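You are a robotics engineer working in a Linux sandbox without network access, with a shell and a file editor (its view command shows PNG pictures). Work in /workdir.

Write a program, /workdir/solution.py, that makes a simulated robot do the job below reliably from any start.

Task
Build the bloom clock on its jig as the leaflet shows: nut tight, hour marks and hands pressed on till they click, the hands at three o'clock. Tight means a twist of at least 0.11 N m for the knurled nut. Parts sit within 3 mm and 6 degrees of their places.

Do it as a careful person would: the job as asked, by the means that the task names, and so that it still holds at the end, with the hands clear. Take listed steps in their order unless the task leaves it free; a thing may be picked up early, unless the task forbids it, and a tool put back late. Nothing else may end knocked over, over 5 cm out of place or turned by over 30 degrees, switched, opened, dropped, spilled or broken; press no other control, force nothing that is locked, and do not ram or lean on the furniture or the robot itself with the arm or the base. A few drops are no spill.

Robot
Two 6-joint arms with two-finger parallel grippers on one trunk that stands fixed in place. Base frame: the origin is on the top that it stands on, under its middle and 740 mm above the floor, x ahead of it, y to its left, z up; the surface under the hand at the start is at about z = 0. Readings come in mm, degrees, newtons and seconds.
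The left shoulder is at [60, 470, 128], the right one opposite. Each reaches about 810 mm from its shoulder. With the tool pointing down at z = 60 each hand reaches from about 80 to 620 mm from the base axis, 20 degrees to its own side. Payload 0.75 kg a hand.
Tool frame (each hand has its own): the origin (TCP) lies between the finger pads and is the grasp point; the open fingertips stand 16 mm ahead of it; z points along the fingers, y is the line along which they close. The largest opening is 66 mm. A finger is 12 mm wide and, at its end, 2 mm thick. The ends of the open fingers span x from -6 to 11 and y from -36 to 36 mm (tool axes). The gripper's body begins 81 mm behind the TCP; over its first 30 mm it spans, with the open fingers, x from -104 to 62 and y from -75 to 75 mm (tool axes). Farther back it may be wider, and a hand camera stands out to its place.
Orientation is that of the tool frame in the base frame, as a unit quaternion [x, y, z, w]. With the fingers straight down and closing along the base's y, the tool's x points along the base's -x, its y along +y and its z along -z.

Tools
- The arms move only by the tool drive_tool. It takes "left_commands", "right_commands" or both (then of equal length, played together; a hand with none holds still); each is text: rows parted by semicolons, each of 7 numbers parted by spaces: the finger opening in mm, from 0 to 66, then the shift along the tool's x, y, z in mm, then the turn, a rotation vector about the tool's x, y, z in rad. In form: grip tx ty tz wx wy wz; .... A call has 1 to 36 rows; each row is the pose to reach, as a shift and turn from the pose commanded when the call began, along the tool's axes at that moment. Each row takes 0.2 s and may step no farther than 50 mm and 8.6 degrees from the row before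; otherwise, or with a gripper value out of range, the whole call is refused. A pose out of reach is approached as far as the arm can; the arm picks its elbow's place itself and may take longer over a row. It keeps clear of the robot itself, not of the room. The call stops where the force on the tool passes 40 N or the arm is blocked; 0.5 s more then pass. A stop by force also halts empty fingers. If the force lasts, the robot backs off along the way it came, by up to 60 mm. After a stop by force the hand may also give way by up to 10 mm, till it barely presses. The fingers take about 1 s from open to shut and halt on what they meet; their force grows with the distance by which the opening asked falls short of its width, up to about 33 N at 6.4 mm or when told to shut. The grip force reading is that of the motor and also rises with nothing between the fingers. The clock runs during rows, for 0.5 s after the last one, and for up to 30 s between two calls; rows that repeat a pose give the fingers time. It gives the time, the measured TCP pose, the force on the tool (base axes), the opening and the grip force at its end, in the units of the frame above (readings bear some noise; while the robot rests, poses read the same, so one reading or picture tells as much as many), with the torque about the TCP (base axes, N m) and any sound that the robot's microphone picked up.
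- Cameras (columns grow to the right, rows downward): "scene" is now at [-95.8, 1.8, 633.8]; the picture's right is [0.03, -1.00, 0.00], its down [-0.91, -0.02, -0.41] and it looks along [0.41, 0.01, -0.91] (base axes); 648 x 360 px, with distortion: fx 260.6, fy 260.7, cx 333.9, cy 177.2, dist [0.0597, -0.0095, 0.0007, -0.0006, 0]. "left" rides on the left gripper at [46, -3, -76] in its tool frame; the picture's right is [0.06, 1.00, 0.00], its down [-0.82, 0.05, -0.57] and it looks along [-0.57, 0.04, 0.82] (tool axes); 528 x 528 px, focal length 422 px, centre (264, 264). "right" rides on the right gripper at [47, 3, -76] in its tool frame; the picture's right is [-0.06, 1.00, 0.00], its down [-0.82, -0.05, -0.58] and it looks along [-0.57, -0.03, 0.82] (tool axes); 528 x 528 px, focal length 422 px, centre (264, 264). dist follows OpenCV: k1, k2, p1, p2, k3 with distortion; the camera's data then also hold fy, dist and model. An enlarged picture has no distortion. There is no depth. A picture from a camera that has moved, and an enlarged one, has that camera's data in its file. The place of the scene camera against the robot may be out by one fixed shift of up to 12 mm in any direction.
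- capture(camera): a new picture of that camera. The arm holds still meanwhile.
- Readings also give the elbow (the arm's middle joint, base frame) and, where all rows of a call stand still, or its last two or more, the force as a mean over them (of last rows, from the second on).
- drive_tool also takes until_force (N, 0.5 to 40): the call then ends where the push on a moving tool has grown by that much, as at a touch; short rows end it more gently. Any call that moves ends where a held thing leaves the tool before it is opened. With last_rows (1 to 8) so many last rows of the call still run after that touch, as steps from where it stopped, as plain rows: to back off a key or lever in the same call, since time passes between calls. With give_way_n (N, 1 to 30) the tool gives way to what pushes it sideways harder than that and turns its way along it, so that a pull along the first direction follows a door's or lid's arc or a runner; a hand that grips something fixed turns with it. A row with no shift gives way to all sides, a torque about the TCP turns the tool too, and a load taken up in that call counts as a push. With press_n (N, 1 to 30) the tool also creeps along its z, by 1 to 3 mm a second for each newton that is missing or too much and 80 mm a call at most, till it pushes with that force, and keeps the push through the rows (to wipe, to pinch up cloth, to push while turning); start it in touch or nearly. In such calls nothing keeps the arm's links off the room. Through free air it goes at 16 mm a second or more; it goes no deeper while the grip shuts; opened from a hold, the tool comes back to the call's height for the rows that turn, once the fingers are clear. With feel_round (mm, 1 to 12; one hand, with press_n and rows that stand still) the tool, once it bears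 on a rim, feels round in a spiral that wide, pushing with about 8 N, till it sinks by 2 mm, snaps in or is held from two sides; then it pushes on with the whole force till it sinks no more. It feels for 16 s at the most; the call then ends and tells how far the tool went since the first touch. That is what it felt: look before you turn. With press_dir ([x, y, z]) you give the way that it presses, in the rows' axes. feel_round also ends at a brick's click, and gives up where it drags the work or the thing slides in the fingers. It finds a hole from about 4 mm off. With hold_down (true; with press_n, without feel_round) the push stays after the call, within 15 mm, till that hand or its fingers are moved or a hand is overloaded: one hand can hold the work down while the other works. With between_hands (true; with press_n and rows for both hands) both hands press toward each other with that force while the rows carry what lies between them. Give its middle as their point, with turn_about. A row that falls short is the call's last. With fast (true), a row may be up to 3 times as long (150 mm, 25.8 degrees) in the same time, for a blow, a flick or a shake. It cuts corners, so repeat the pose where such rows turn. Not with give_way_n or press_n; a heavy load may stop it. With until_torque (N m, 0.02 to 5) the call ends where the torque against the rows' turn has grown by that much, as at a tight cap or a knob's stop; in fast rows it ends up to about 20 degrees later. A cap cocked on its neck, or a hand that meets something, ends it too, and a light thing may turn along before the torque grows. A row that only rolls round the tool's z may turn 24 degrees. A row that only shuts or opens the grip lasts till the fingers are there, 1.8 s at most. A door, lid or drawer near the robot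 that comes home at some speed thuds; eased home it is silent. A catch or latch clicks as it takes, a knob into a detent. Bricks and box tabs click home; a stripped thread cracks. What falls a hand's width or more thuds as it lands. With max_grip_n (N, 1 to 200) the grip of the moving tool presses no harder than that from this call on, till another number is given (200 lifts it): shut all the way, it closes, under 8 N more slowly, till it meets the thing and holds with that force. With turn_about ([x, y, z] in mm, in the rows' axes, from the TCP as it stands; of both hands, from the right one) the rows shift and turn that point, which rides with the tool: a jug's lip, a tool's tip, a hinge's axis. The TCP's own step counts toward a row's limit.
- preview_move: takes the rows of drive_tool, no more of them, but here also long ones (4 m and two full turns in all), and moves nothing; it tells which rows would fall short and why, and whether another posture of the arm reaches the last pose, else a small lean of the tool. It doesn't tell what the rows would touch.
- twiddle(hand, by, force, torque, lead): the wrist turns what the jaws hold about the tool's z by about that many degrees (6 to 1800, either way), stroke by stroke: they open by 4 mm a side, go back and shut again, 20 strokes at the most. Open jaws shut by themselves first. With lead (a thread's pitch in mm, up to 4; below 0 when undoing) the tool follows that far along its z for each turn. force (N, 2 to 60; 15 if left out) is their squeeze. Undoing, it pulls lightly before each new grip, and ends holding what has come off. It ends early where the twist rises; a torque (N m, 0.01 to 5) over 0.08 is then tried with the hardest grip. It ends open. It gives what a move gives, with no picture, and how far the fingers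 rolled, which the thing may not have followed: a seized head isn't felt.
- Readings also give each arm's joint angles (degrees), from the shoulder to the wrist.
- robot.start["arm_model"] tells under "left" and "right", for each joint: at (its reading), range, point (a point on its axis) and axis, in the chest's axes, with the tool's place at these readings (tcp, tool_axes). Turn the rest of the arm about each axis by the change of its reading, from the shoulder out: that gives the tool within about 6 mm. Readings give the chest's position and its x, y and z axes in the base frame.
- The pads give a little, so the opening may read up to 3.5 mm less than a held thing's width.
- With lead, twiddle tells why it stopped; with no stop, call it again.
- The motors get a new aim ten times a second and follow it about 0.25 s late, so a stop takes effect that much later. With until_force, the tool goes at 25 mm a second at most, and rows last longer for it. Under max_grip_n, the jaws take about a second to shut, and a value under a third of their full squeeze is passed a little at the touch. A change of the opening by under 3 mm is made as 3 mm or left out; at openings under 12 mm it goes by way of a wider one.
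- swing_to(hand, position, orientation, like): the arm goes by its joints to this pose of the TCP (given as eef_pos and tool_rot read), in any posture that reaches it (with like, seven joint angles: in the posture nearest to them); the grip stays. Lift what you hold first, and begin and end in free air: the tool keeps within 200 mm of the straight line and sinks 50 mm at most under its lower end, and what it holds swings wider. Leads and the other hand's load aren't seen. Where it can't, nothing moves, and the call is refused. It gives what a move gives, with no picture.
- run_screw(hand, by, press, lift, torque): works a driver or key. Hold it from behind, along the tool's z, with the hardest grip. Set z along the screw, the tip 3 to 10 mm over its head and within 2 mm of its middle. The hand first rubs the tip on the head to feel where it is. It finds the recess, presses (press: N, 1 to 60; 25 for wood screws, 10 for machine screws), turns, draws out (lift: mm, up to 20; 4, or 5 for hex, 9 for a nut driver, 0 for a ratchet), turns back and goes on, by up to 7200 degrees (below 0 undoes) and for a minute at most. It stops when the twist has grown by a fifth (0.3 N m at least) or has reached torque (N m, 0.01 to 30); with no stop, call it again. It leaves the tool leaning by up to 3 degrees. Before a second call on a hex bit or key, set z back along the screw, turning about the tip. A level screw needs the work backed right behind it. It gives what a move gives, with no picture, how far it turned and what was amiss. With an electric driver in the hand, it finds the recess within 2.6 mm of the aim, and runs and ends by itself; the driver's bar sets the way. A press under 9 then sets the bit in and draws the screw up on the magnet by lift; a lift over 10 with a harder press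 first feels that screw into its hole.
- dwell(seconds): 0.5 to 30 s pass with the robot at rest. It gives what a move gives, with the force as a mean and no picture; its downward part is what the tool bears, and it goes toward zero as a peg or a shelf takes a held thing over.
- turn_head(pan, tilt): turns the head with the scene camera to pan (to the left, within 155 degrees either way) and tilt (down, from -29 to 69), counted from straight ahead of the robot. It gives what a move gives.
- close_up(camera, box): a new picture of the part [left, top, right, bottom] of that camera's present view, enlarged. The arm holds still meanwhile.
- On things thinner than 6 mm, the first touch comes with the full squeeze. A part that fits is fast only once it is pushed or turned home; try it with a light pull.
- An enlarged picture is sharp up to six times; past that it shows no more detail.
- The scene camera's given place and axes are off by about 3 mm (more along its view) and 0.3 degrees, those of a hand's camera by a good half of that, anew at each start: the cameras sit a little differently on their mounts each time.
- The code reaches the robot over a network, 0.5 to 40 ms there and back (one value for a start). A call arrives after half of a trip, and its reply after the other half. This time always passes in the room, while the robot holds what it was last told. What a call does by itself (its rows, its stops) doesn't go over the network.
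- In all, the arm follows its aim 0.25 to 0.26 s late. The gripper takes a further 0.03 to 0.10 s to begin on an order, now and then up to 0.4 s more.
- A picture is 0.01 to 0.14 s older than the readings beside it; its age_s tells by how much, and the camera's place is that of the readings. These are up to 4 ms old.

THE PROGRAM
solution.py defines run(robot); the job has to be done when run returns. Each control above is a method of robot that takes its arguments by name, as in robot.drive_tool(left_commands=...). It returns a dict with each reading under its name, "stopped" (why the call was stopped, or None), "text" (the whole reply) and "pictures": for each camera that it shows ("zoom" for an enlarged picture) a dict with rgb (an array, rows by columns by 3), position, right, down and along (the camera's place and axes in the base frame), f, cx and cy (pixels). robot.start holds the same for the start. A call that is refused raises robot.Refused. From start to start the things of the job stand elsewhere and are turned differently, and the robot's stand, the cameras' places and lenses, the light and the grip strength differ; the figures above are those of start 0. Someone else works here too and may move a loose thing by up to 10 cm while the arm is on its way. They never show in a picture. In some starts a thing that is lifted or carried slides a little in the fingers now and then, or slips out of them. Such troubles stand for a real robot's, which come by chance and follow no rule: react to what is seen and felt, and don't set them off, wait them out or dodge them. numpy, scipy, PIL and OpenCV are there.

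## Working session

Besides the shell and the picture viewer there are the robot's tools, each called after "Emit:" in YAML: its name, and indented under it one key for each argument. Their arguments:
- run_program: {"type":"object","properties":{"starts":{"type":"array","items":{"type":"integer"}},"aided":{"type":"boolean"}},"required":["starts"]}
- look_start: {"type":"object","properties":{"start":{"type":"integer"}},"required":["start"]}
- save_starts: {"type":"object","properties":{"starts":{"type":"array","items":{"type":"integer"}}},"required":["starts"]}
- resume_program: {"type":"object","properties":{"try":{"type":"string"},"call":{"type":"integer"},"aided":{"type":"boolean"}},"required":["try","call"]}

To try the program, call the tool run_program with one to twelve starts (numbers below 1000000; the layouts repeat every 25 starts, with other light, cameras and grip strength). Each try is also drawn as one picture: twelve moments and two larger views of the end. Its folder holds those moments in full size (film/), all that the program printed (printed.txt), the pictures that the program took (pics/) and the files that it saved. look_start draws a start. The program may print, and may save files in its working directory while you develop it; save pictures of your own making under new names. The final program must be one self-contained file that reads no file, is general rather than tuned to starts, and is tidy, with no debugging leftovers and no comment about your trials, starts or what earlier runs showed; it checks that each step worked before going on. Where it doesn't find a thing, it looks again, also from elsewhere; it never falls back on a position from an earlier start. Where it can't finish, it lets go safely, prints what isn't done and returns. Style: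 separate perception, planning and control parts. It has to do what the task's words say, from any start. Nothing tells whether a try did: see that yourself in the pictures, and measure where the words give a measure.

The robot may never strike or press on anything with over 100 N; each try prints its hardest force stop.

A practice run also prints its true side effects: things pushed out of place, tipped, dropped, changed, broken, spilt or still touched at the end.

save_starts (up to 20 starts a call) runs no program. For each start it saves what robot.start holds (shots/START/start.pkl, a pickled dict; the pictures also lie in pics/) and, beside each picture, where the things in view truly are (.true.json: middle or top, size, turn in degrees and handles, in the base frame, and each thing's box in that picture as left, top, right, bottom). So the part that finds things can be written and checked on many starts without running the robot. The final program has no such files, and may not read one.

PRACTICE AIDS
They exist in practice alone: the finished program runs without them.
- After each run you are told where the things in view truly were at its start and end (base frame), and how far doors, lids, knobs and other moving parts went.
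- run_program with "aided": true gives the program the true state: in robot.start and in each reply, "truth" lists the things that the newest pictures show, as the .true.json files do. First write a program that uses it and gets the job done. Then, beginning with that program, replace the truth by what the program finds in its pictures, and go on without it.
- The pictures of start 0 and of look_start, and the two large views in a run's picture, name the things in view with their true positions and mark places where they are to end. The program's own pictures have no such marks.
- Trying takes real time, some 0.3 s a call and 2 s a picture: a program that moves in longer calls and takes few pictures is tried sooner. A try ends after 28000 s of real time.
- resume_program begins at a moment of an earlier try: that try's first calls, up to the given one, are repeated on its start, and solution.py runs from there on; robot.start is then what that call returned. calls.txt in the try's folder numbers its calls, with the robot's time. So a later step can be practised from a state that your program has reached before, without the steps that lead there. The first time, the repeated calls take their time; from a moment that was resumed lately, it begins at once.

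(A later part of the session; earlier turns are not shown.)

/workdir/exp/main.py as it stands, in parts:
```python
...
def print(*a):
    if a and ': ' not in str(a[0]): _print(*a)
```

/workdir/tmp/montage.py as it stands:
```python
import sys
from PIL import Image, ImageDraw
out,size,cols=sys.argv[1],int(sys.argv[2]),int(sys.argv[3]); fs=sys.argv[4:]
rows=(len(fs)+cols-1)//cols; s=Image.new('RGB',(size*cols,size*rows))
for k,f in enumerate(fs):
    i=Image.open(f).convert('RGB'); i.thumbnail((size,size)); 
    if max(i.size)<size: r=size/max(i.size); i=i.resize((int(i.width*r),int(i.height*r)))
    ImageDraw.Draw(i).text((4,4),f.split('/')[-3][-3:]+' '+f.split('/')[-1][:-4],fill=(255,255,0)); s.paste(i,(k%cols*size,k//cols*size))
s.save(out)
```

```bash
cd /workdir; grep -n "NEST_" src/b_dims.py; awk '{print $1,$2,$4}' runs/074_start154/calls.txt | sed -n 95,520p | awk '{c=substr($3,1,1); if($3=="close_up")c="Z"; if($3=="capture")c="C"; if($3=="swing_to")c="S"; if (c!="d") printf "%s:%s@%d ",$1,c,$2}' | fold -w 200; echo; ls runs/074_start154/pics | grep png | sort -n | head -150 | tr '\n' ' '; cat src/r_pair.py
```

```text
40:NEST_OUTER, NEST_INNER, NEST_GAP, NEST_FLOOR, NEST_TOP = 33.9, 28.75, 14.2, 40.0, 48.5
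89:FACE_HEIGHT = NEST_FLOOR + 25.0
95:Z@114 96:Z@114 97:Z@114 98:Z@114 99:Z@114 101:Z@119 103:Z@121 112:Z@132 114:Z@140 128:Z@162 130:C@166 131:Z@166 132:Z@166 133:Z@166 134:Z@166 135:Z@166 136:Z@166 137:Z@166 138:Z@166 139:Z@166 140:Z
@166 141:Z@166 142:Z@166 143:Z@166 144:Z@166 145:Z@166 147:Z@169 149:Z@171 155:Z@179 157:Z@184 158:Z@184 169:Z@200 171:C@204 172:Z@204 173:Z@204 174:Z@204 175:Z@204 176:Z@204 177:Z@204 178:Z@204 179:Z
@204 180:Z@204 181:Z@204 182:Z@204 183:Z@204 184:Z@204 185:Z@205 186:Z@205 187:C@205 188:Z@205 189:Z@205 192:Z@215 198:Z@228 200:Z@230 202:Z@231 204:Z@234 206:Z@236 211:Z@245 214:C@254 215:Z@254 216:Z
@254 217:Z@254 218:Z@254 219:Z@254 220:Z@254 221:Z@254 222:Z@254 223:Z@254 224:Z@254 225:Z@254 226:Z@254 227:Z@254 228:Z@254 229:Z@254 231:Z@258 233:Z@260 238:Z@267 240:Z@271 241:Z@271 251:Z@284 254:Z
@290 261:S@300 267:Z@306 276:Z@326 286:Z@346 293:Z@361 301:Z@379 309:Z@394 318:C@412 319:Z@412 322:Z@422 327:Z@433 329:Z@435 335:C@451 336:Z@451 340:Z@461 350:Z@477 359:S@489 375:C@509 376:Z@509 379:Z
@514 389:C@532 390:Z@532 393:Z@542 398:Z@551 400:Z@552 402:Z@554 408:C@570 409:Z@570 413:Z@579 419:S@589 465:C@642 466:Z@642 469:Z@648 484:C@671 485:Z@671 488:Z@681 493:Z@690 495:Z@691 501:C@707 502:Z
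@707 506:Z@716 519:S@734 
000_left.png 000_right.png 000_scene.png 003_zoom.png 004_zoom.png 008_zoom.png 009_zoom.png 011_scene.png 012_zoom.png 013_scene.png 014_zoom.png 015_zoom.png 016_zoom.png 017_zoom.png 018_zoom.png 019_zoom.png 020_zoom.png 021_zoom.png 022_zoom.png 023_zoom.png 024_zoom.png 025_zoom.png 026_zoom.png 027_zoom.png 028_zoom.png 030_zoom.png 033_zoom.png 036_zoom.png 038_zoom.png 041_zoom.png 044_zoom.png 048_zoom.png 051_zoom.png 055_zoom.png 058_zoom.png 061_zoom.png 063_zoom.png 066_zoom.png 068_zoom.png 071_zoom.png 074_zoom.png 076_scene.png 077_zoom.png 078_scene.png 079_zoom.png 080_zoom.png 081_zoom.png 082_zoom.png 083_zoom.png 084_zoom.png 085_zoom.png 086_zoom.png 087_zoom.png 088_zoom.png 089_zoom.png 090_zoom.png 091_zoom.png 092_zoom.png 093_zoom.png 095_zoom.png 098_scene.png 099_zoom.png 100_zoom.png 101_zoom.png 102_zoom.png 103_zoom.png 104_zoom.png 105_zoom.png 106_zoom.png 107_zoom.png 108_zoom.png 109_zoom.png 110_zoom.png 111_zoom.png 112_zoom.png 113_zoom.png 115_zoom.png 118_zoom.png 128_zoom.png 131_zoom.png 147_zoom.png 149_scene.png 150_zoom.png 151_zoom.png 152_zoom.png 153_zoom.png 154_zoom.png 155_zoom.png 156_zoom.png 157_zoom.png 158_zoom.png 159_zoom.png 160_zoom.png 161_zoom.png 162_zoom.png 163_zoom.png 164_zoom.png 166_zoom.png 168_zoom.png 175_zoom.png 177_zoom.png 178_zoom.png 191_zoom.png 193_scene.png 194_zoom.png 195_zoom.png 196_zoom.png 197_zoom.png 198_zoom.png 199_zoom.png 200_zoom.png 201_zoom.png 202_zoom.png 203_zoom.png 204_zoom.png 205_zoom.png 206_zoom.png 207_zoom.png 208_zoom.png 209_scene.png 210_zoom.png 211_zoom.png 214_zoom.png 221_zoom.png 224_zoom.png 226_zoom.png 228_zoom.png 230_zoom.png 236_zoom.png 239_scene.png 240_zoom.png 241_zoom.png 242_zoom.png 243_zoom.png 244_zoom.png 245_zoom.png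 246_zoom.png 247_zoom.png 248_zoom.png 249_zoom.png 250_zoom.png 251_zoom.png 252_zoom.png 253_zoom.png 254_zoom.png 256_zoom.png 258_zoom.png 263_zoom.png 266_zoom.png 267_zoom.png 

# ======================================================================================
# Control: carrying the face with both hands
# ======================================================================================

class Pair:
    """Carries the face level between the open fingers of both hands, which press lightly on its rim."""

    SQUEEZE = 7.0

    def __init__(self, rig):
        self.rig, self.bench, self.arms = rig, rig.bench, rig.arms
        self.frame = self.face = self.origin = self.bearings = None
        self.bite = self.gap = self.squeeze = 0.0

    def move(self, frame, gap=0.0, squeeze=SQUEEZE, stride=10.0):
        """Takes the frame that the hands stand round to a new pose, changing their gap and their squeeze on the way."""
        step = inverse(self.frame) @ frame
        shares = gentle_shares(max(np.linalg.norm(step[:3, 3]) / stride, turn_size(step) / 2.5,
                                   abs(gap - self.gap) / 3, abs(squeeze - self.squeeze) / 2))
        aims = {}
        for side, arm in self.arms.items():
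            postures, biases = [], []
            for share in (0, *shares):
                between = blend(self.frame, frame, share)
                apart, force = self.gap + share * (gap - self.gap), self.squeeze + share * (squeeze - self.squeeze)
                postures.append(joints_for(arm.base, between @ tool_at_rim(self.bearings[side], self.bite, apart)))
                if postures[-1] is None:
                    raise Trouble("a pose is out of reach")
                inward = -between[:3, :3] @ rot_z(self.bearings[side])[:, 0]
                biases.append(arm.bias_for(postures[-1], rim_point(self.bite), inward * force))
            aims[arm] = list(arm.aims_through(postures[1:], postures[0]) + np.array(biases[1:] + biases[-1:] * 2))
        self.frame, self.gap, self.squeeze = frame, gap, squeeze
        drive_together(aims)

    def look(self):
        """Notes the face's pose as the scene camera sees it, if it is about where it is thought to be."""
        guess = self.face
        view = self.rig.cameras.close("scene", guess[:3, 3], 110)
        face = fit_face(view, search_face(view, guess, 8, face_variants(view, guess, np.arange(-4.5, 5, 1.5), (-4, 0, 4))), 5)
        trace("face", view, face, off=None if face is None else face[:3, 3] - guess[:3, 3], turn=None if face is None else turn_vector(face[:3, :3] @ guess[:3, :3].T), z=None if face is None else face[2, 3])
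        if face is None:
            raise Trouble("the face is not where it should be")
        self.face = face

    def take(self, seat, deepest=10.0):
        """Closes both hands on the face's rim, with the fingertips no farther under it than this."""
        self.face = self.bench.face
        self.origin = pose(self.face[:3, 3], rot_z(heading(self.face[:3, 0])))
        self.bite, self.gap, self.squeeze = min(max(self.origin[2, 3] - FACE_THICKNESS - 3, 0), deepest), RIM_GAP, 0.0
        bases = {side: arm.base for side, arm in self.arms.items()}
        self.bearings = plan_rim_hold(self.bench.solids(face=False), bases, self.origin, seat, self.bite)
        self.frame = shifted(self.origin, 40 * UP)
        for side, arm in self.arms.items():
            arm.grip = RIM_OPENING
            self.rig.travel(arm, posture(arm.base, self.frame @ tool_at_rim(self.bearings[side], self.bite, RIM_GAP)))
        self.look()
        if flat_distance(self.face[:3, 3], self.origin[:3, 3]) > 3:
            raise Trouble("the face has been moved")
        self.move(self.origin, RIM_GAP, 0)
        self.move(self.origin, 0, 0)
        self.move(self.origin)
        self.face = self.origin

    def carry(self, goal, stride=10.0):
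        self.move(goal @ inverse(self.face) @ self.frame, stride=stride)
        self.face = goal

    def bring_to(self, goal, within, stride=10.0):
        """Moves the face till it is seen at a pose."""
        for _ in range(6):
            self.carry(goal, stride)
            self.look()
            if flat_distance(self.face[:3, 3], goal[:3, 3]) < within and turn_size(inverse(goal) @ self.face) < 1 + within / 2:
                return

    def lift(self, height):
        self.carry(shifted(self.face, (height - self.face[2, 3]) * UP))

    def let_go(self):
        self.move(self.frame, 0, 0)
        self.move(self.frame, RIM_GAP, 0)
        self.move(shifted(self.frame, 40 * UP), RIM_GAP, 0)

    def recover(self):
        """After a mishap, puts the face back where it was taken."""
        if self.squeeze > 0:
            if flat_distance(self.face[:3, 3], self.origin[:3, 3]) > 5:
                self.lift(FACE_HEIGHT + 60)
                self.carry(shifted(self.origin, (FACE_HEIGHT + 60 - self.origin[2, 3]) * UP), 20)
            self.carry(self.origin)
            self.let_go()
```

View /workdir/runs/074_start154/film.png

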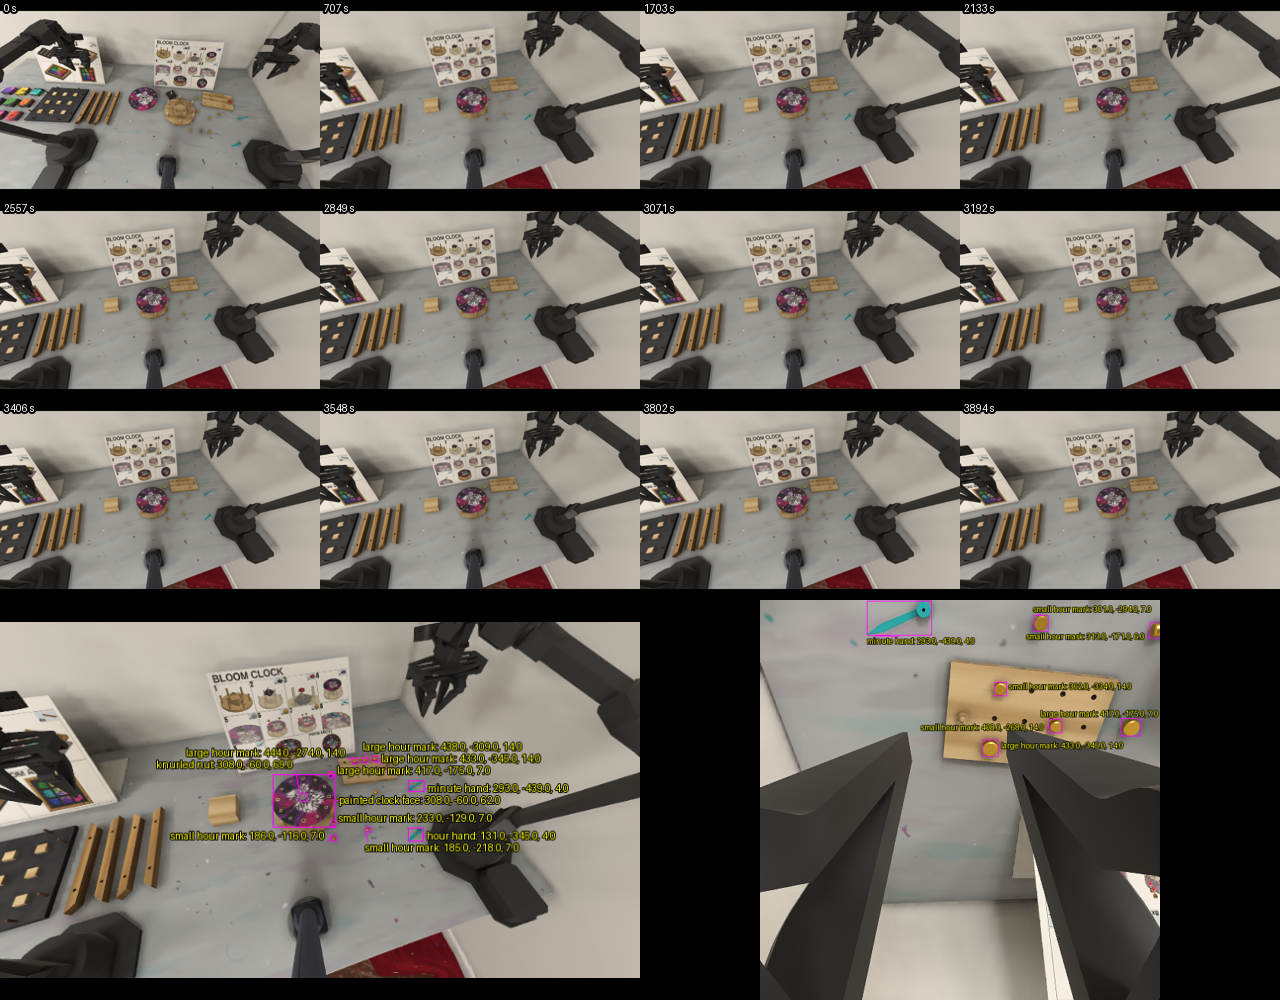

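```bash
cd /workdir; d=runs/074_start154/pics; ls $d | grep png | sort -n | sed -n 150,185p | tr '\n' ' '; python3 tmp/montage.py tmp/s154.png 250 6 $d/147_zoom.png $d/178_zoom.png $d/191_zoom.png $(ls $d/*_zoom.png | sort -t/ -k4 -n | awk -F/ '{n=$4+0; if (n>=277 && n<=470) print}' | head -27); sed -n 250,322p runs/074_start154/calls.txt | awk '{printf "%s:%s:%s ", $1,$2,substr($4,1,2)}'
```

```text
267_zoom.png 277_zoom.png 281_zoom.png 295_zoom.png 305_zoom.png 316_zoom.png 324_zoom.png 332_zoom.png 341_zoom.png 351_scene.png 352_zoom.png 355_zoom.png 360_zoom.png 363_zoom.png 369_scene.png 370_zoom.png 374_zoom.png 385_zoom.png 411_scene.png 412_zoom.png 415_zoom.png 425_scene.png 426_zoom.png 429_zoom.png 434_zoom.png 436_zoom.png 438_zoom.png 445_scene.png 446_zoom.png 450_zoom.png 504_scene.png 505_zoom.png 508_zoom.png 523_scene.png 524_zoom.png 527_zoom.png 250:284.2:dr 251:284.2:cl 252:290.0:dr 253:290.8:dr 254:290.8:cl 255:292.8:dr 256:293.9:dr 257:295.0:dr 258:296.1:dr 259:296.8:dr 260:299.9:dr 261:300.6:sw 262:302.1:dr 263:303.8:dr 264:304.5:dr 265:305.6:dr 266:306.4:dr 267:306.4:cl 268:307.5:dr 269:308.6:dr 270:309.7:dr 271:310.4:dr 272:320.9:dr 273:321.6:dr 274:322.7:dr 275:326.1:dr 276:326.1:cl 277:327.2:dr 278:328.3:dr 279:329.4:dr 280:330.5:dr 281:331.2:dr 282:341.1:dr 283:341.8:dr 284:342.9:dr 285:346.4:dr 286:346.5:cl 287:348.0:dr 288:348.7:dr 289:356.0:dr 290:356.7:dr 291:357.8:dr 292:361.1:dr 293:361.1:cl 294:362.3:dr 295:363.4:dr 296:364.1:dr 297:374.4:dr 298:375.1:dr 299:376.2:dr 300:379.5:dr 301:379.5:cl 302:380.7:dr 303:381.8:dr 304:382.5:dr 305:389.7:dr 306:390.4:dr 307:391.5:dr 308:394.8:dr 309:394.8:cl 310:396.0:dr 311:397.1:dr 312:397.8:dr 313:405.0:dr 314:405.7:dr 315:406.6:dr 316:408.7:dr 317:412.9:dr 318:412.9:ca 319:412.9:cl 320:418.0:dr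 321:422.4:dr 322:422.4:cl 
```

View /workdir/tmp/s154.png

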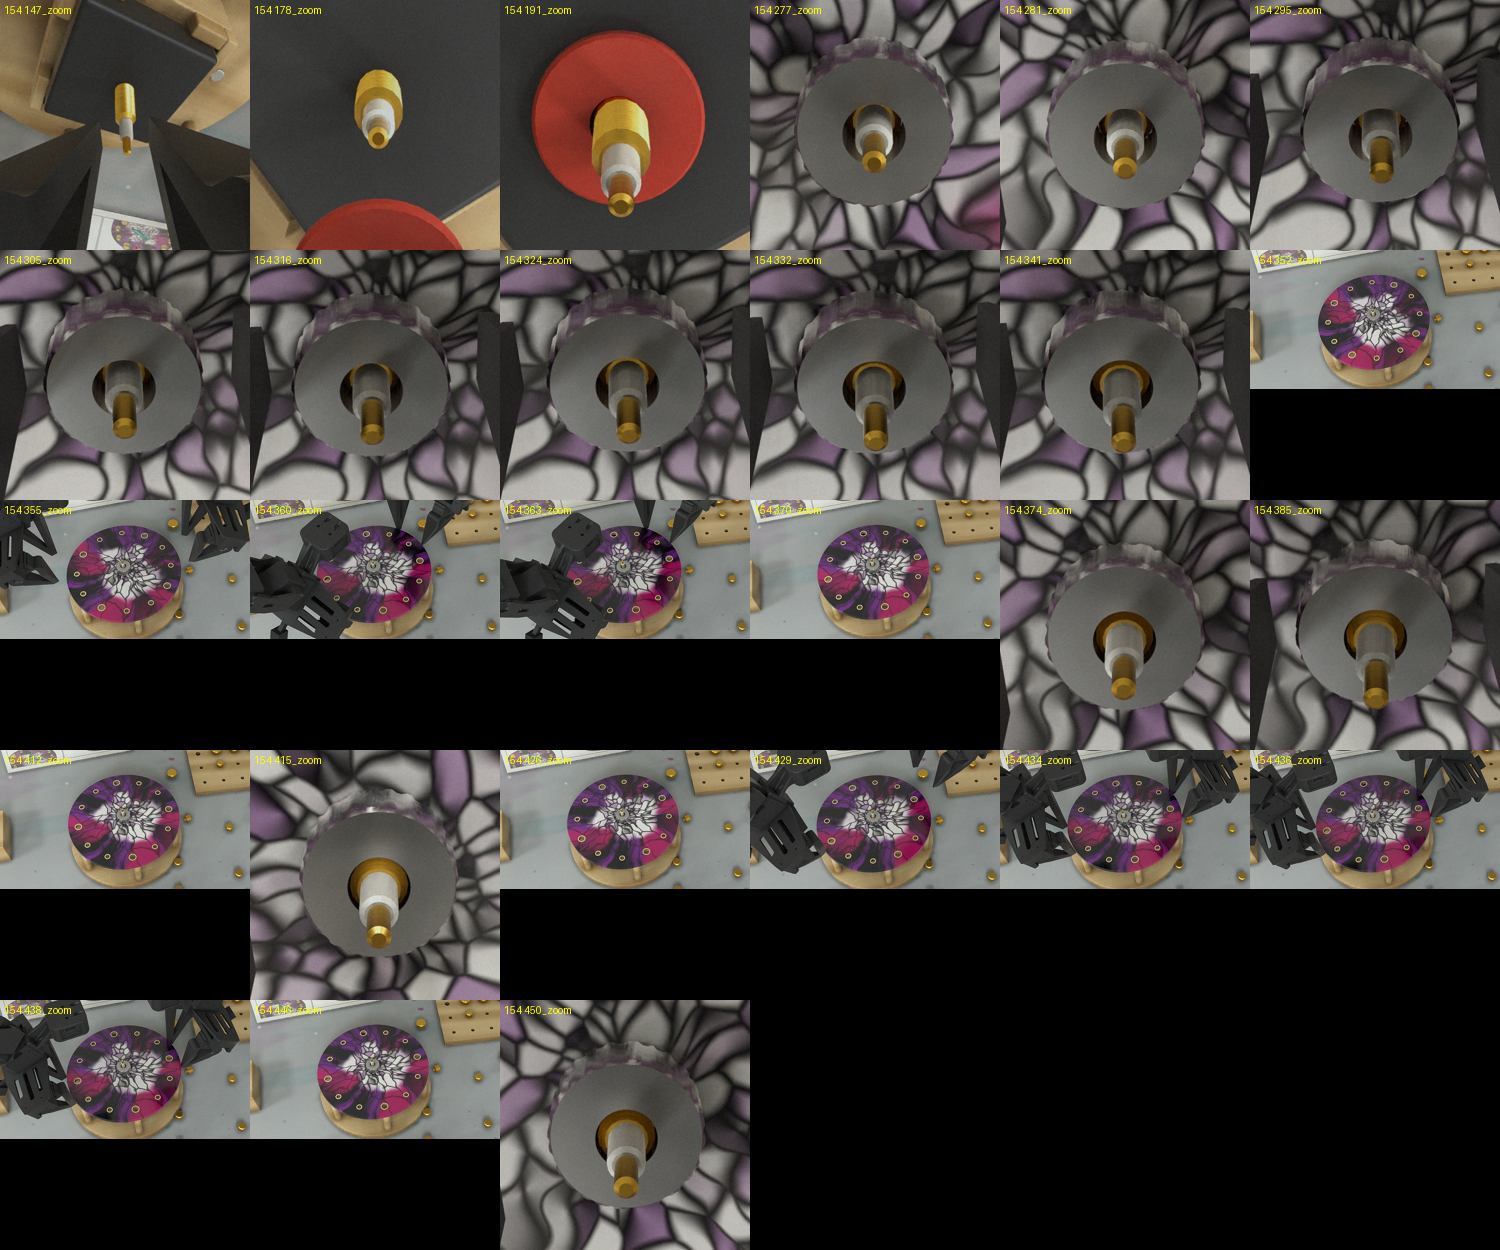

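```bash
cd /workdir; cat > solution.py <<'EOF'
def run(robot):
    print(" | ".join(l for l in robot.start["text"].splitlines() if not l.startswith(("left", "chest", "head")))[:900])
    for cam in ("scene", "right"):
        r = robot.capture(camera=cam)
        for t in r.get("truth", []):
            s = str(t)
            if any(k in s for k in ("movement", "clock face", "nut", "washer")):
                print(cam, s[:210])
EOF
```

```text
(no output)
```

Emit:
resume_program:
  try: "074_start154"
  call: 259
  aided: true

```text
start 154: the program ran to its end; ended at 297 s after 2 calls; force stops 0; side effects: ck nut is still touched; picture: runs/075_start154/film.png
truly, at the start (base frame, mm): clock movement middle [434.0, -3.0, 25.0], turned -58.0 degrees; rubber washer middle [392.0, -377.0, 23.0], turned -99.0 degrees; painted clock face middle [362.0, 171.0, 48.0], turned -94.0 degrees; knurled nut middle [188.0, -179.0, 5.0], turned -18.0 degrees; large hour mark middle [417.0, -175.0, 7.0], turned -107.0 degrees; small hour mark middle [233.0, -129.0, 7.0], turned -157.0 degrees; large hour mark middle [444.0, -274.0, 14.0], turned -99.0 degrees; small hour mark middle [273.0, -236.0, 7.0], turned 1.0 degrees; large hour mark middle [438.0, -309.0, 14.0], turned -99.0 degrees; small hour mark middle [186.0, -116.0, 7.0], turned 118.0 degrees; small hour mark middle [408.0, -268.0, 14.0], turned -99.0 degrees; large hour mark middle [433.0, -345.0, 14.0], turned -99.0 degrees; small hour mark middle [301.0, -294.0, 7.0], turned -27.0 degrees; small hour mark middle [185.0, -218.0, 7.0], turned 64.0 degrees; hour hand middle [131.0, -345.0, 4.0], turned 112.0 degrees; minute hand middle [293.0, -439.0, 4.0], turned -162.0 degrees
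truly, at the end (base frame, mm): clock movement middle [307.0, -61.0, 65.0], turned -90.0 degrees; painted clock face middle [307.0, -61.0, 62.0], turned -90.0 degrees; knurled nut middle [307.0, -61.0, 75.0], turned -34.0 degrees; large hour mark middle [417.0, -175.0, 7.0], turned -107.0 degrees; small hour mark middle [233.0, -129.0, 7.0], turned -157.0 degrees; large hour mark middle [444.0, -274.0, 14.0], turned -99.0 degrees; large hour mark middle [438.0, -309.0, 14.0], turned -99.0 degrees; small hour mark middle [186.0, -116.0, 7.0], turned 118.0 degrees; large hour mark middle [433.0, -345.0, 14.0], turned -99.0 degrees; small hour mark middle [185.0, -218.0, 7.0], turned 64.0 degrees; hour hand middle [131.0, -345.0, 4.0], turned 112.0 degrees; minute hand middle [293.0, -439.0, 4.0], turned -162.0 degrees; face rest middle [362.0, 171.0, 23.0], turned -94.0 degrees; pin holder middle [403.0, -303.0, 13.0], turned -99.0 degrees; leaflet middle [600.0, -89.0, 133.0], turned -93.0 degrees; oak frame strip middle [312.0, 359.0, 11.0], turned 180.0 degrees
time: 296.8 | right_eef_pos: [308.4, -53.5, 86.8] | right_tool_rot: [0.96, 0.278, 0.035, 0.021] | right_wrist_force: [0.0, 1.1, 5.6] | right_ft_torque: [-0.19, 0.12, -0.05] | right_opening: 20.8 | right_grasp_force: 25.9 | right_joint angles: [61.1, 27.5, 0.0, 78.0, -4.7, 73.3, -150.0] | right_elbow: [152.9, -302.0, 367.1] | right joints allow a turn about the tool's z of: [320.0, -20.0]
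scene {'name': 'rubber washer', 'centre': [308.0, -61.0, 58.0], 'size': [26.0, 26.0, 3.0], 'yaw': -45.0, 'tilt': 0, 'foot_top_z': [56.0, 59.0]}
scene {'name': 'painted clock face', 'centre': [307.0, -61.0, 62.0], 'size': [180.0, 180.0, 6.0], 'yaw': -90.0, 'tilt': 0, 'foot_top_z': [59.0, 65.0]}
scene {'name': 'knurled nut', 'centre': [307.0, -61.0, 75.0], 'size': [22.0, 22.0, 9.0], 'yaw': -34.0, 'tilt': 0, 'foot_top_z': [71.0, 80.0]}
scene {'name': 'minute hand', 'centre': [293.0, -439.0, 4.0], 'size': [14.0, 73.0, 8.0], 'yaw': -162.0, 'tilt': 0, 'foot_top_z': [0.0, 8.0]}
right {'name': 'clock movement', 'centre': [307.0, -61.0, 65.0], 'size': [56.0, 56.0, 50.0], 'yaw': -90.0, 'tilt': 0, 'foot_top_z': [40.0, 90.0]}
right {'name': 'painted clock face', 'centre': [307.0, -61.0, 62.0], 'size': [180.0, 180.0, 6.0], 'yaw': -90.0, 'tilt': 0, 'foot_top_z': [59.0, 65.0]}
right {'name': 'knurled nut', 'centre': [307.0, -61.0, 75.0], 'size': [22.0, 22.0, 9.0], 'yaw': -34.0, 'tilt': 0, 'foot_top_z': [71.0, 80.0]}
right {'name': 'minute hand', 'centre': [293.0, -439.0, 4.0], 'size': [14.0, 73.0, 8.0], 'yaw': -162.0, 'tilt': 0, 'foot_top_z': [0.0, 8.0]}
```

Emit:
resume_program:
  try: "074_start154"
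  call: 260
  aided: true

```text
start 154: the program ran to its end; ended at 300 s after 2 calls; force stops 0; side effects: ck face is still touched; ck nut is still touched; picture: runs/076_start154/film.png
truly, at the start (base frame, mm): clock movement middle [434.0, -3.0, 25.0], turned -58.0 degrees; rubber washer middle [392.0, -377.0, 23.0], turned -99.0 degrees; painted clock face middle [362.0, 171.0, 48.0], turned -94.0 degrees; knurled nut middle [188.0, -179.0, 5.0], turned -18.0 degrees; large hour mark middle [417.0, -175.0, 7.0], turned -107.0 degrees; small hour mark middle [233.0, -129.0, 7.0], turned -157.0 degrees; large hour mark middle [444.0, -274.0, 14.0], turned -99.0 degrees; small hour mark middle [273.0, -236.0, 7.0], turned 1.0 degrees; large hour mark middle [438.0, -309.0, 14.0], turned -99.0 degrees; small hour mark middle [186.0, -116.0, 7.0], turned 118.0 degrees; small hour mark middle [408.0, -268.0, 14.0], turned -99.0 degrees; large hour mark middle [433.0, -345.0, 14.0], turned -99.0 degrees; small hour mark middle [301.0, -294.0, 7.0], turned -27.0 degrees; small hour mark middle [185.0, -218.0, 7.0], turned 64.0 degrees; hour hand middle [131.0, -345.0, 4.0], turned 112.0 degrees; minute hand middle [293.0, -439.0, 4.0], turned -162.0 degrees
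truly, at the end (base frame, mm): clock movement middle [308.0, -61.0, 73.0], turned -141.0 degrees; painted clock face middle [308.0, -60.0, 70.0], turned -143.0 degrees; knurled nut middle [308.0, -61.0, 83.0], turned -152.0 degrees; large hour mark middle [417.0, -175.0, 7.0], turned -107.0 degrees; small hour mark middle [233.0, -129.0, 7.0], turned -157.0 degrees; large hour mark middle [444.0, -274.0, 14.0], turned -99.0 degrees; large hour mark middle [438.0, -309.0, 14.0], turned -99.0 degrees; small hour mark middle [186.0, -116.0, 7.0], turned 118.0 degrees; large hour mark middle [433.0, -345.0, 14.0], turned -99.0 degrees; small hour mark middle [185.0, -218.0, 7.0], turned 64.0 degrees; hour hand middle [131.0, -345.0, 4.0], turned 112.0 degrees; minute hand middle [293.0, -439.0, 4.0], turned -162.0 degrees; face rest middle [362.0, 171.0, 23.0], turned -94.0 degrees; pin holder middle [403.0, -303.0, 13.0], turned -99.0 degrees; leaflet middle [600.0, -89.0, 133.0], turned -93.0 degrees; oak frame strip middle [312.0, 359.0, 11.0], turned 180.0 degrees
time: 299.9 | right_eef_pos: [308.5, -51.7, 85.0] | right_tool_rot: [0.791, -0.61, 0.038, -0.017] | right_wrist_force: [1.6, 3.2, 0.5] | right_ft_torque: [-0.17, 0.18, -0.08] | right_opening: 20.5 | right_grasp_force: 25.9 | right_joint angles: [61.2, 27.9, 0.0, 77.8, -4.9, 73.1, -42.2] | right_elbow: [152.9, -301.0, 365.1] | right joints allow a turn about the tool's z of: [210.0, -130.0] | stopped in row 10 (right hand): the torque grew by the amount asked; the commanded pose is now the measured one
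scene {'name': 'clock movement', 'centre': [308.0, -61.0, 73.0], 'size': [56.0, 56.0, 50.0], 'yaw': -141.0, 'tilt': 0, 'foot_top_z': [48.0, 98.0]}
scene {'name': 'painted clock face', 'centre': [308.0, -60.0, 70.0], 'size': [180.0, 180.0, 6.0], 'yaw': -143.0, 'tilt': 0, 'foot_top_z': [66.0, 74.0]}
scene {'name': 'knurled nut', 'centre': [308.0, -61.0, 83.0], 'size': [22.0, 22.0, 9.0], 'yaw': -152.0, 'tilt': 0, 'foot_top_z': [78.0, 88.0]}
scene {'name': 'minute hand', 'centre': [293.0, -439.0, 4.0], 'size': [14.0, 73.0, 8.0], 'yaw': -162.0, 'tilt': 0, 'foot_top_z': [0.0, 8.0]}
right {'name': 'clock movement', 'centre': [308.0, -61.0, 73.0], 'size': [56.0, 56.0, 50.0], 'yaw': -141.0, 'tilt': 0, 'foot_top_z': [48.0, 98.0]}
right {'name': 'painted clock face', 'centre': [308.0, -60.0, 70.0], 'size': [180.0, 180.0, 6.0], 'yaw': -143.0, 'tilt': 0, 'foot_top_z': [66.0, 74.0]}
right {'name': 'knurled nut', 'centre': [308.0, -61.0, 83.0], 'size': [22.0, 22.0, 9.0], 'yaw': -152.0, 'tilt': 0, 'foot_top_z': [78.0, 88.0]}
right {'name': 'minute hand', 'centre': [293.0, -439.0, 4.0], 'size': [14.0, 73.0, 8.0], 'yaw': -162.0, 'tilt': 0, 'foot_top_z': [0.0, 8.0]}
```

Emit:
resume_program:
  try: "074_start154"
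  call: 263
  aided: true

```text
start 154: the program ran to its end; ended at 304 s after 2 calls; force stops 0; side effects: ck nut is still touched; picture: runs/077_start154/film.png
truly, at the start (base frame, mm): clock movement middle [434.0, -3.0, 25.0], turned -58.0 degrees; rubber washer middle [392.0, -377.0, 23.0], turned -99.0 degrees; painted clock face middle [362.0, 171.0, 48.0], turned -94.0 degrees; knurled nut middle [188.0, -179.0, 5.0], turned -18.0 degrees; large hour mark middle [417.0, -175.0, 7.0], turned -107.0 degrees; small hour mark middle [233.0, -129.0, 7.0], turned -157.0 degrees; large hour mark middle [444.0, -274.0, 14.0], turned -99.0 degrees; small hour mark middle [273.0, -236.0, 7.0], turned 1.0 degrees; large hour mark middle [438.0, -309.0, 14.0], turned -99.0 degrees; small hour mark middle [186.0, -116.0, 7.0], turned 118.0 degrees; small hour mark middle [408.0, -268.0, 14.0], turned -99.0 degrees; large hour mark middle [433.0, -345.0, 14.0], turned -99.0 degrees; small hour mark middle [301.0, -294.0, 7.0], turned -27.0 degrees; small hour mark middle [185.0, -218.0, 7.0], turned 64.0 degrees; hour hand middle [131.0, -345.0, 4.0], turned 112.0 degrees; minute hand middle [293.0, -439.0, 4.0], turned -162.0 degrees
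truly, at the end (base frame, mm): clock movement middle [308.0, -61.0, 65.0], turned -134.0 degrees; painted clock face middle [308.0, -61.0, 62.0], turned -123.0 degrees; knurled nut middle [308.0, -59.0, 84.0], turned -32.0 degrees; small hour mark middle [233.0, -129.0, 7.0], turned -157.0 degrees; large hour mark middle [444.0, -274.0, 14.0], turned -99.0 degrees; large hour mark middle [438.0, -309.0, 14.0], turned -99.0 degrees; small hour mark middle [186.0, -116.0, 7.0], turned 118.0 degrees; large hour mark middle [433.0, -345.0, 14.0], turned -99.0 degrees; small hour mark middle [185.0, -218.0, 7.0], turned 64.0 degrees; hour hand middle [131.0, -345.0, 4.0], turned 112.0 degrees; minute hand middle [293.0, -439.0, 4.0], turned -162.0 degrees; face rest middle [362.0, 171.0, 23.0], turned -94.0 degrees; pin holder middle [403.0, -303.0, 13.0], turned -99.0 degrees; leaflet middle [600.0, -89.0, 133.0], turned -93.0 degrees; oak frame strip middle [312.0, 359.0, 11.0], turned 180.0 degrees; oak frame strip middle [308.0, 411.0, 11.0], turned -1.0 degrees
time: 303.8 | right_eef_pos: [307.6, -53.2, 86.0] | right_tool_rot: [0.925, 0.378, 0.032, 0.025] | right_wrist_force: [3.0, 7.7, 1.5] | right_ft_torque: [-0.4, 0.12, -0.03] | right_opening: 20.5 | right_grasp_force: 25.9 | right_joint angles: [61.2, 27.6, 0.0, 78.0, -4.7, 73.3, -162.0] | right_elbow: [152.9, -302.0, 366.1] | right joints allow a turn about the tool's z of: [330.0, -10.0]
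scene {'name': 'clock movement', 'centre': [308.0, -61.0, 65.0], 'size': [56.0, 56.0, 50.0], 'yaw': -134.0, 'tilt': 0, 'foot_top_z': [40.0, 90.0]}
scene {'name': 'painted clock face', 'centre': [308.0, -61.0, 62.0], 'size': [180.0, 180.0, 6.0], 'yaw': -123.0, 'tilt': 0, 'foot_top_z': [59.0, 65.0]}
scene {'name': 'knurled nut', 'centre': [308.0, -59.0, 84.0], 'size': [22.0, 22.0, 9.0], 'yaw': -32.0, 'tilt': 0, 'foot_top_z': [79.0, 89.0]}
scene {'name': 'minute hand', 'centre': [293.0, -439.0, 4.0], 'size': [14.0, 73.0, 8.0], 'yaw': -162.0, 'tilt': 0, 'foot_top_z': [0.0, 8.0]}
right {'name': 'clock movement', 'centre': [308.0, -61.0, 65.0], 'size': [56.0, 56.0, 50.0], 'yaw': -134.0, 'tilt': 0, 'foot_top_z': [40.0, 90.0]}
right {'name': 'painted clock face', 'centre': [308.0, -61.0, 62.0], 'size': [180.0, 180.0, 6.0], 'yaw': -123.0, 'tilt': 0, 'foot_top_z': [59.0, 65.0]}
right {'name': 'knurled nut', 'centre': [308.0, -59.0, 84.0], 'size': [22.0, 22.0, 9.0], 'yaw': -32.0, 'tilt': 0, 'foot_top_z': [79.0, 89.0]}
right {'name': 'minute hand', 'centre': [293.0, -439.0, 4.0], 'size': [14.0, 73.0, 8.0], 'yaw': -162.0, 'tilt': 0, 'foot_top_z': [0.0, 8.0]}
```

```bash
cd /workdir; cp tmp/final_073.py solution.py
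for f in runs/0[4-7]*/trace.txt; do s=$(grep " square " $f | sed 's/.*yaw=//' | tr '\n' ' '); [ -n "$s" ] && echo "$(echo $f | cut -d/ -f2): $s"; done > tmp/sq.txt; wc -l < tmp/sq.txt; awk '{m=0; for(i=2;i<=NF;i++){a=$i<0?-$i:$i; if(a>m)m=a}; if(m>2.5) print}' tmp/sq.txt; cat src/l_zface.py
python3 - <<'EOF'
import glob,json,sys,numpy as np
from PIL import Image
# first scene close-up after the nut strokes, in the untraced runs: list the file for each
import re
for d in sorted(glob.glob('runs/070*')+glob.glob('runs/074*')+glob.glob('runs/068*')):
    calls=[l.split() for l in open(d+'/calls.txt') if l[0].isdigit()]
    print(d[5:],'swing_to at',[int(float(c[1])) for c in calls if c[3]=='swing_to'][2:8])
EOF
```

```text
67
043_start2: 2.73 
043_start8: -22.95 -1.18 
044_start14: -7.82 0.02 -1.31 6.69 0.51 -0.71 
044_start16: 7.81 -0.23 -0.12 -8.12 0.22 0.03 
044_start18: -8.01 0.28 0.18 8.18 -0.48 0.39 
046_start28: 4.02 0.21 0.14 
046_start29: -5.04 0.18 -1.57 
046_start41: 12.41 -0.1 -0.11 
046_start43: 12.39 0.17 -0.81 
046_start44: -3.55 0.42 -0.06 
047_start58: -0.62 -33.96 0.13 -0.84 
047_start80: -4.5 0.24 -0.88 
050_start56: -1.33 -2.54 
050_start65: 5.49 0.33 -0.48 
050_start68: 6.02 -0.01 -1.21 
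050_start69: -2.97 -0.04 -0.88 
067_start119: 8.05 0.05 -0.33 
069_start107: -1.84 -3.16 0.44 -0.99 
071_start146: 7.3 -0.02 -0.82 


# ======================================================================================
# Planning: the face between two hands
# ======================================================================================

RIM_OPENING = 50.0
RIM_LEAN = 26.0
RIM_GAP = 9.0


def rim_point(bite):
    """The point of the tool frame between the fingers' far edges, this high over their ends."""
    return np.array([np.interp(bite, FINGER[:, 0], FINGER[:, 1]), 0, FINGERTIP_Z - bite])


def tool_at_rim(bearing, bite, gap=0.0):
    """In the face's frame, the pose of a hand whose two fingers lean under the rim at a bearing, or stand off it by a gap."""
    half = RIM_OPENING / 2 + np.interp(bite, FINGER[:, 0], FINGER[:, 3])
    turn = tool_turn(bearing + 180, -RIM_LEAN)
    touch = rot_z(bearing) @ [np.sqrt(FACE_RADIUS ** 2 - half ** 2) + gap, 0, -FACE_THICKNESS]
    return pose(touch - turn @ rim_point(bite), turn)


def plan_rim_hold(solids, bases, face, seat, bite):
    """For each hand, the bearing in the face's frame at which it best takes the face to bring it to its seat."""
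    def spread(bearing):
        return {"left": bearing, "right": bearing + 180}

    def cost(bearing):
        total = 0.0
        for (side, own), frame in product(spread(bearing).items(), (face, seat)):
            tools = [frame @ tool_at_rim(own, bite, gap) for gap in (0, RIM_GAP)] + [shifted(frame @ tool_at_rim(own, bite), 50 * UP)]
            postures = [posture(bases[side], tool) for tool in tools]
            if any(joints is None for joints in postures):
                return np.inf
            room = min(clearance(solids, bases[side], joints, RIM_OPENING, None, 10) for joints in postures)
            total += np.inf if room < 1.5 else max(map(strain, postures)) + (10 - room) / 2
        return total

    least, bearing = min((cost(bearing), bearing) for bearing in range(20, 161, 5))
    if least == np.inf:
        raise Trouble("there is no room for both hands at the face's rim")
    return spread(bearing)
068_start131 swing_to at [464, 1100]
068_start132 swing_to at [491]
068_start133 swing_to at [427, 822, 968]
068_start134 swing_to at [471, 749, 1154]
068_start135 swing_to at [473, 946]
068_start136 swing_to at [373, 457, 753]
068_start137 swing_to at [442, 1071]
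068_start138 swing_to at [460, 890]
068_start139 swing_to at [232, 534, 723, 1098]
068_start140 swing_to at [480, 947, 1033]
068_start141 swing_to at [467, 622, 766, 944]
068_start144 swing_to at [472, 792]
070_start142 swing_to at [369, 510, 747, 895]
070_start143 swing_to at [477, 690, 833, 1136]
070_start145 swing_to at [285, 451, 565, 617, 850, 1070]
070_start146 swing_to at [333, 429, 573, 1120]
070_start147 swing_to at [309, 497, 632, 712, 1008]
070_start148 swing_to at [451, 507, 677, 726, 815, 1025]
070_start149 swing_to at [194, 467, 688, 805, 958, 1052]
070_start150 swing_to at [488, 793]
070_start151 swing_to at [513, 1013, 1168]
070_start152 swing_to at [134, 192, 219, 546, 861, 907]
070_start153 swing_to at [517, 658, 775, 1096, 1116]
070_start157 swing_to at [484, 690]
074_start154 swing_to at [300, 489, 589, 734, 839, 948]
074_start155 swing_to at [445, 948, 1021]
074_start156 swing_to at [162, 458, 512, 762, 841, 1047]
074_start158 swing_to at [137, 415, 576]
074_start159 swing_to at [514, 542, 722, 832, 906, 1190]
074_start160 swing_to at [221, 477, 571, 793, 814, 1039]
074_start161 swing_to at [484, 806]
074_start162 swing_to at [185, 566, 975, 1010, 1031, 1131]
074_start165 swing_to at [477, 836]
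074_start167 swing_to at [206, 405, 504, 906, 1115, 1175]
074_start169 swing_to at [449, 775]
074_start182 swing_to at [481, 600, 1111]
```

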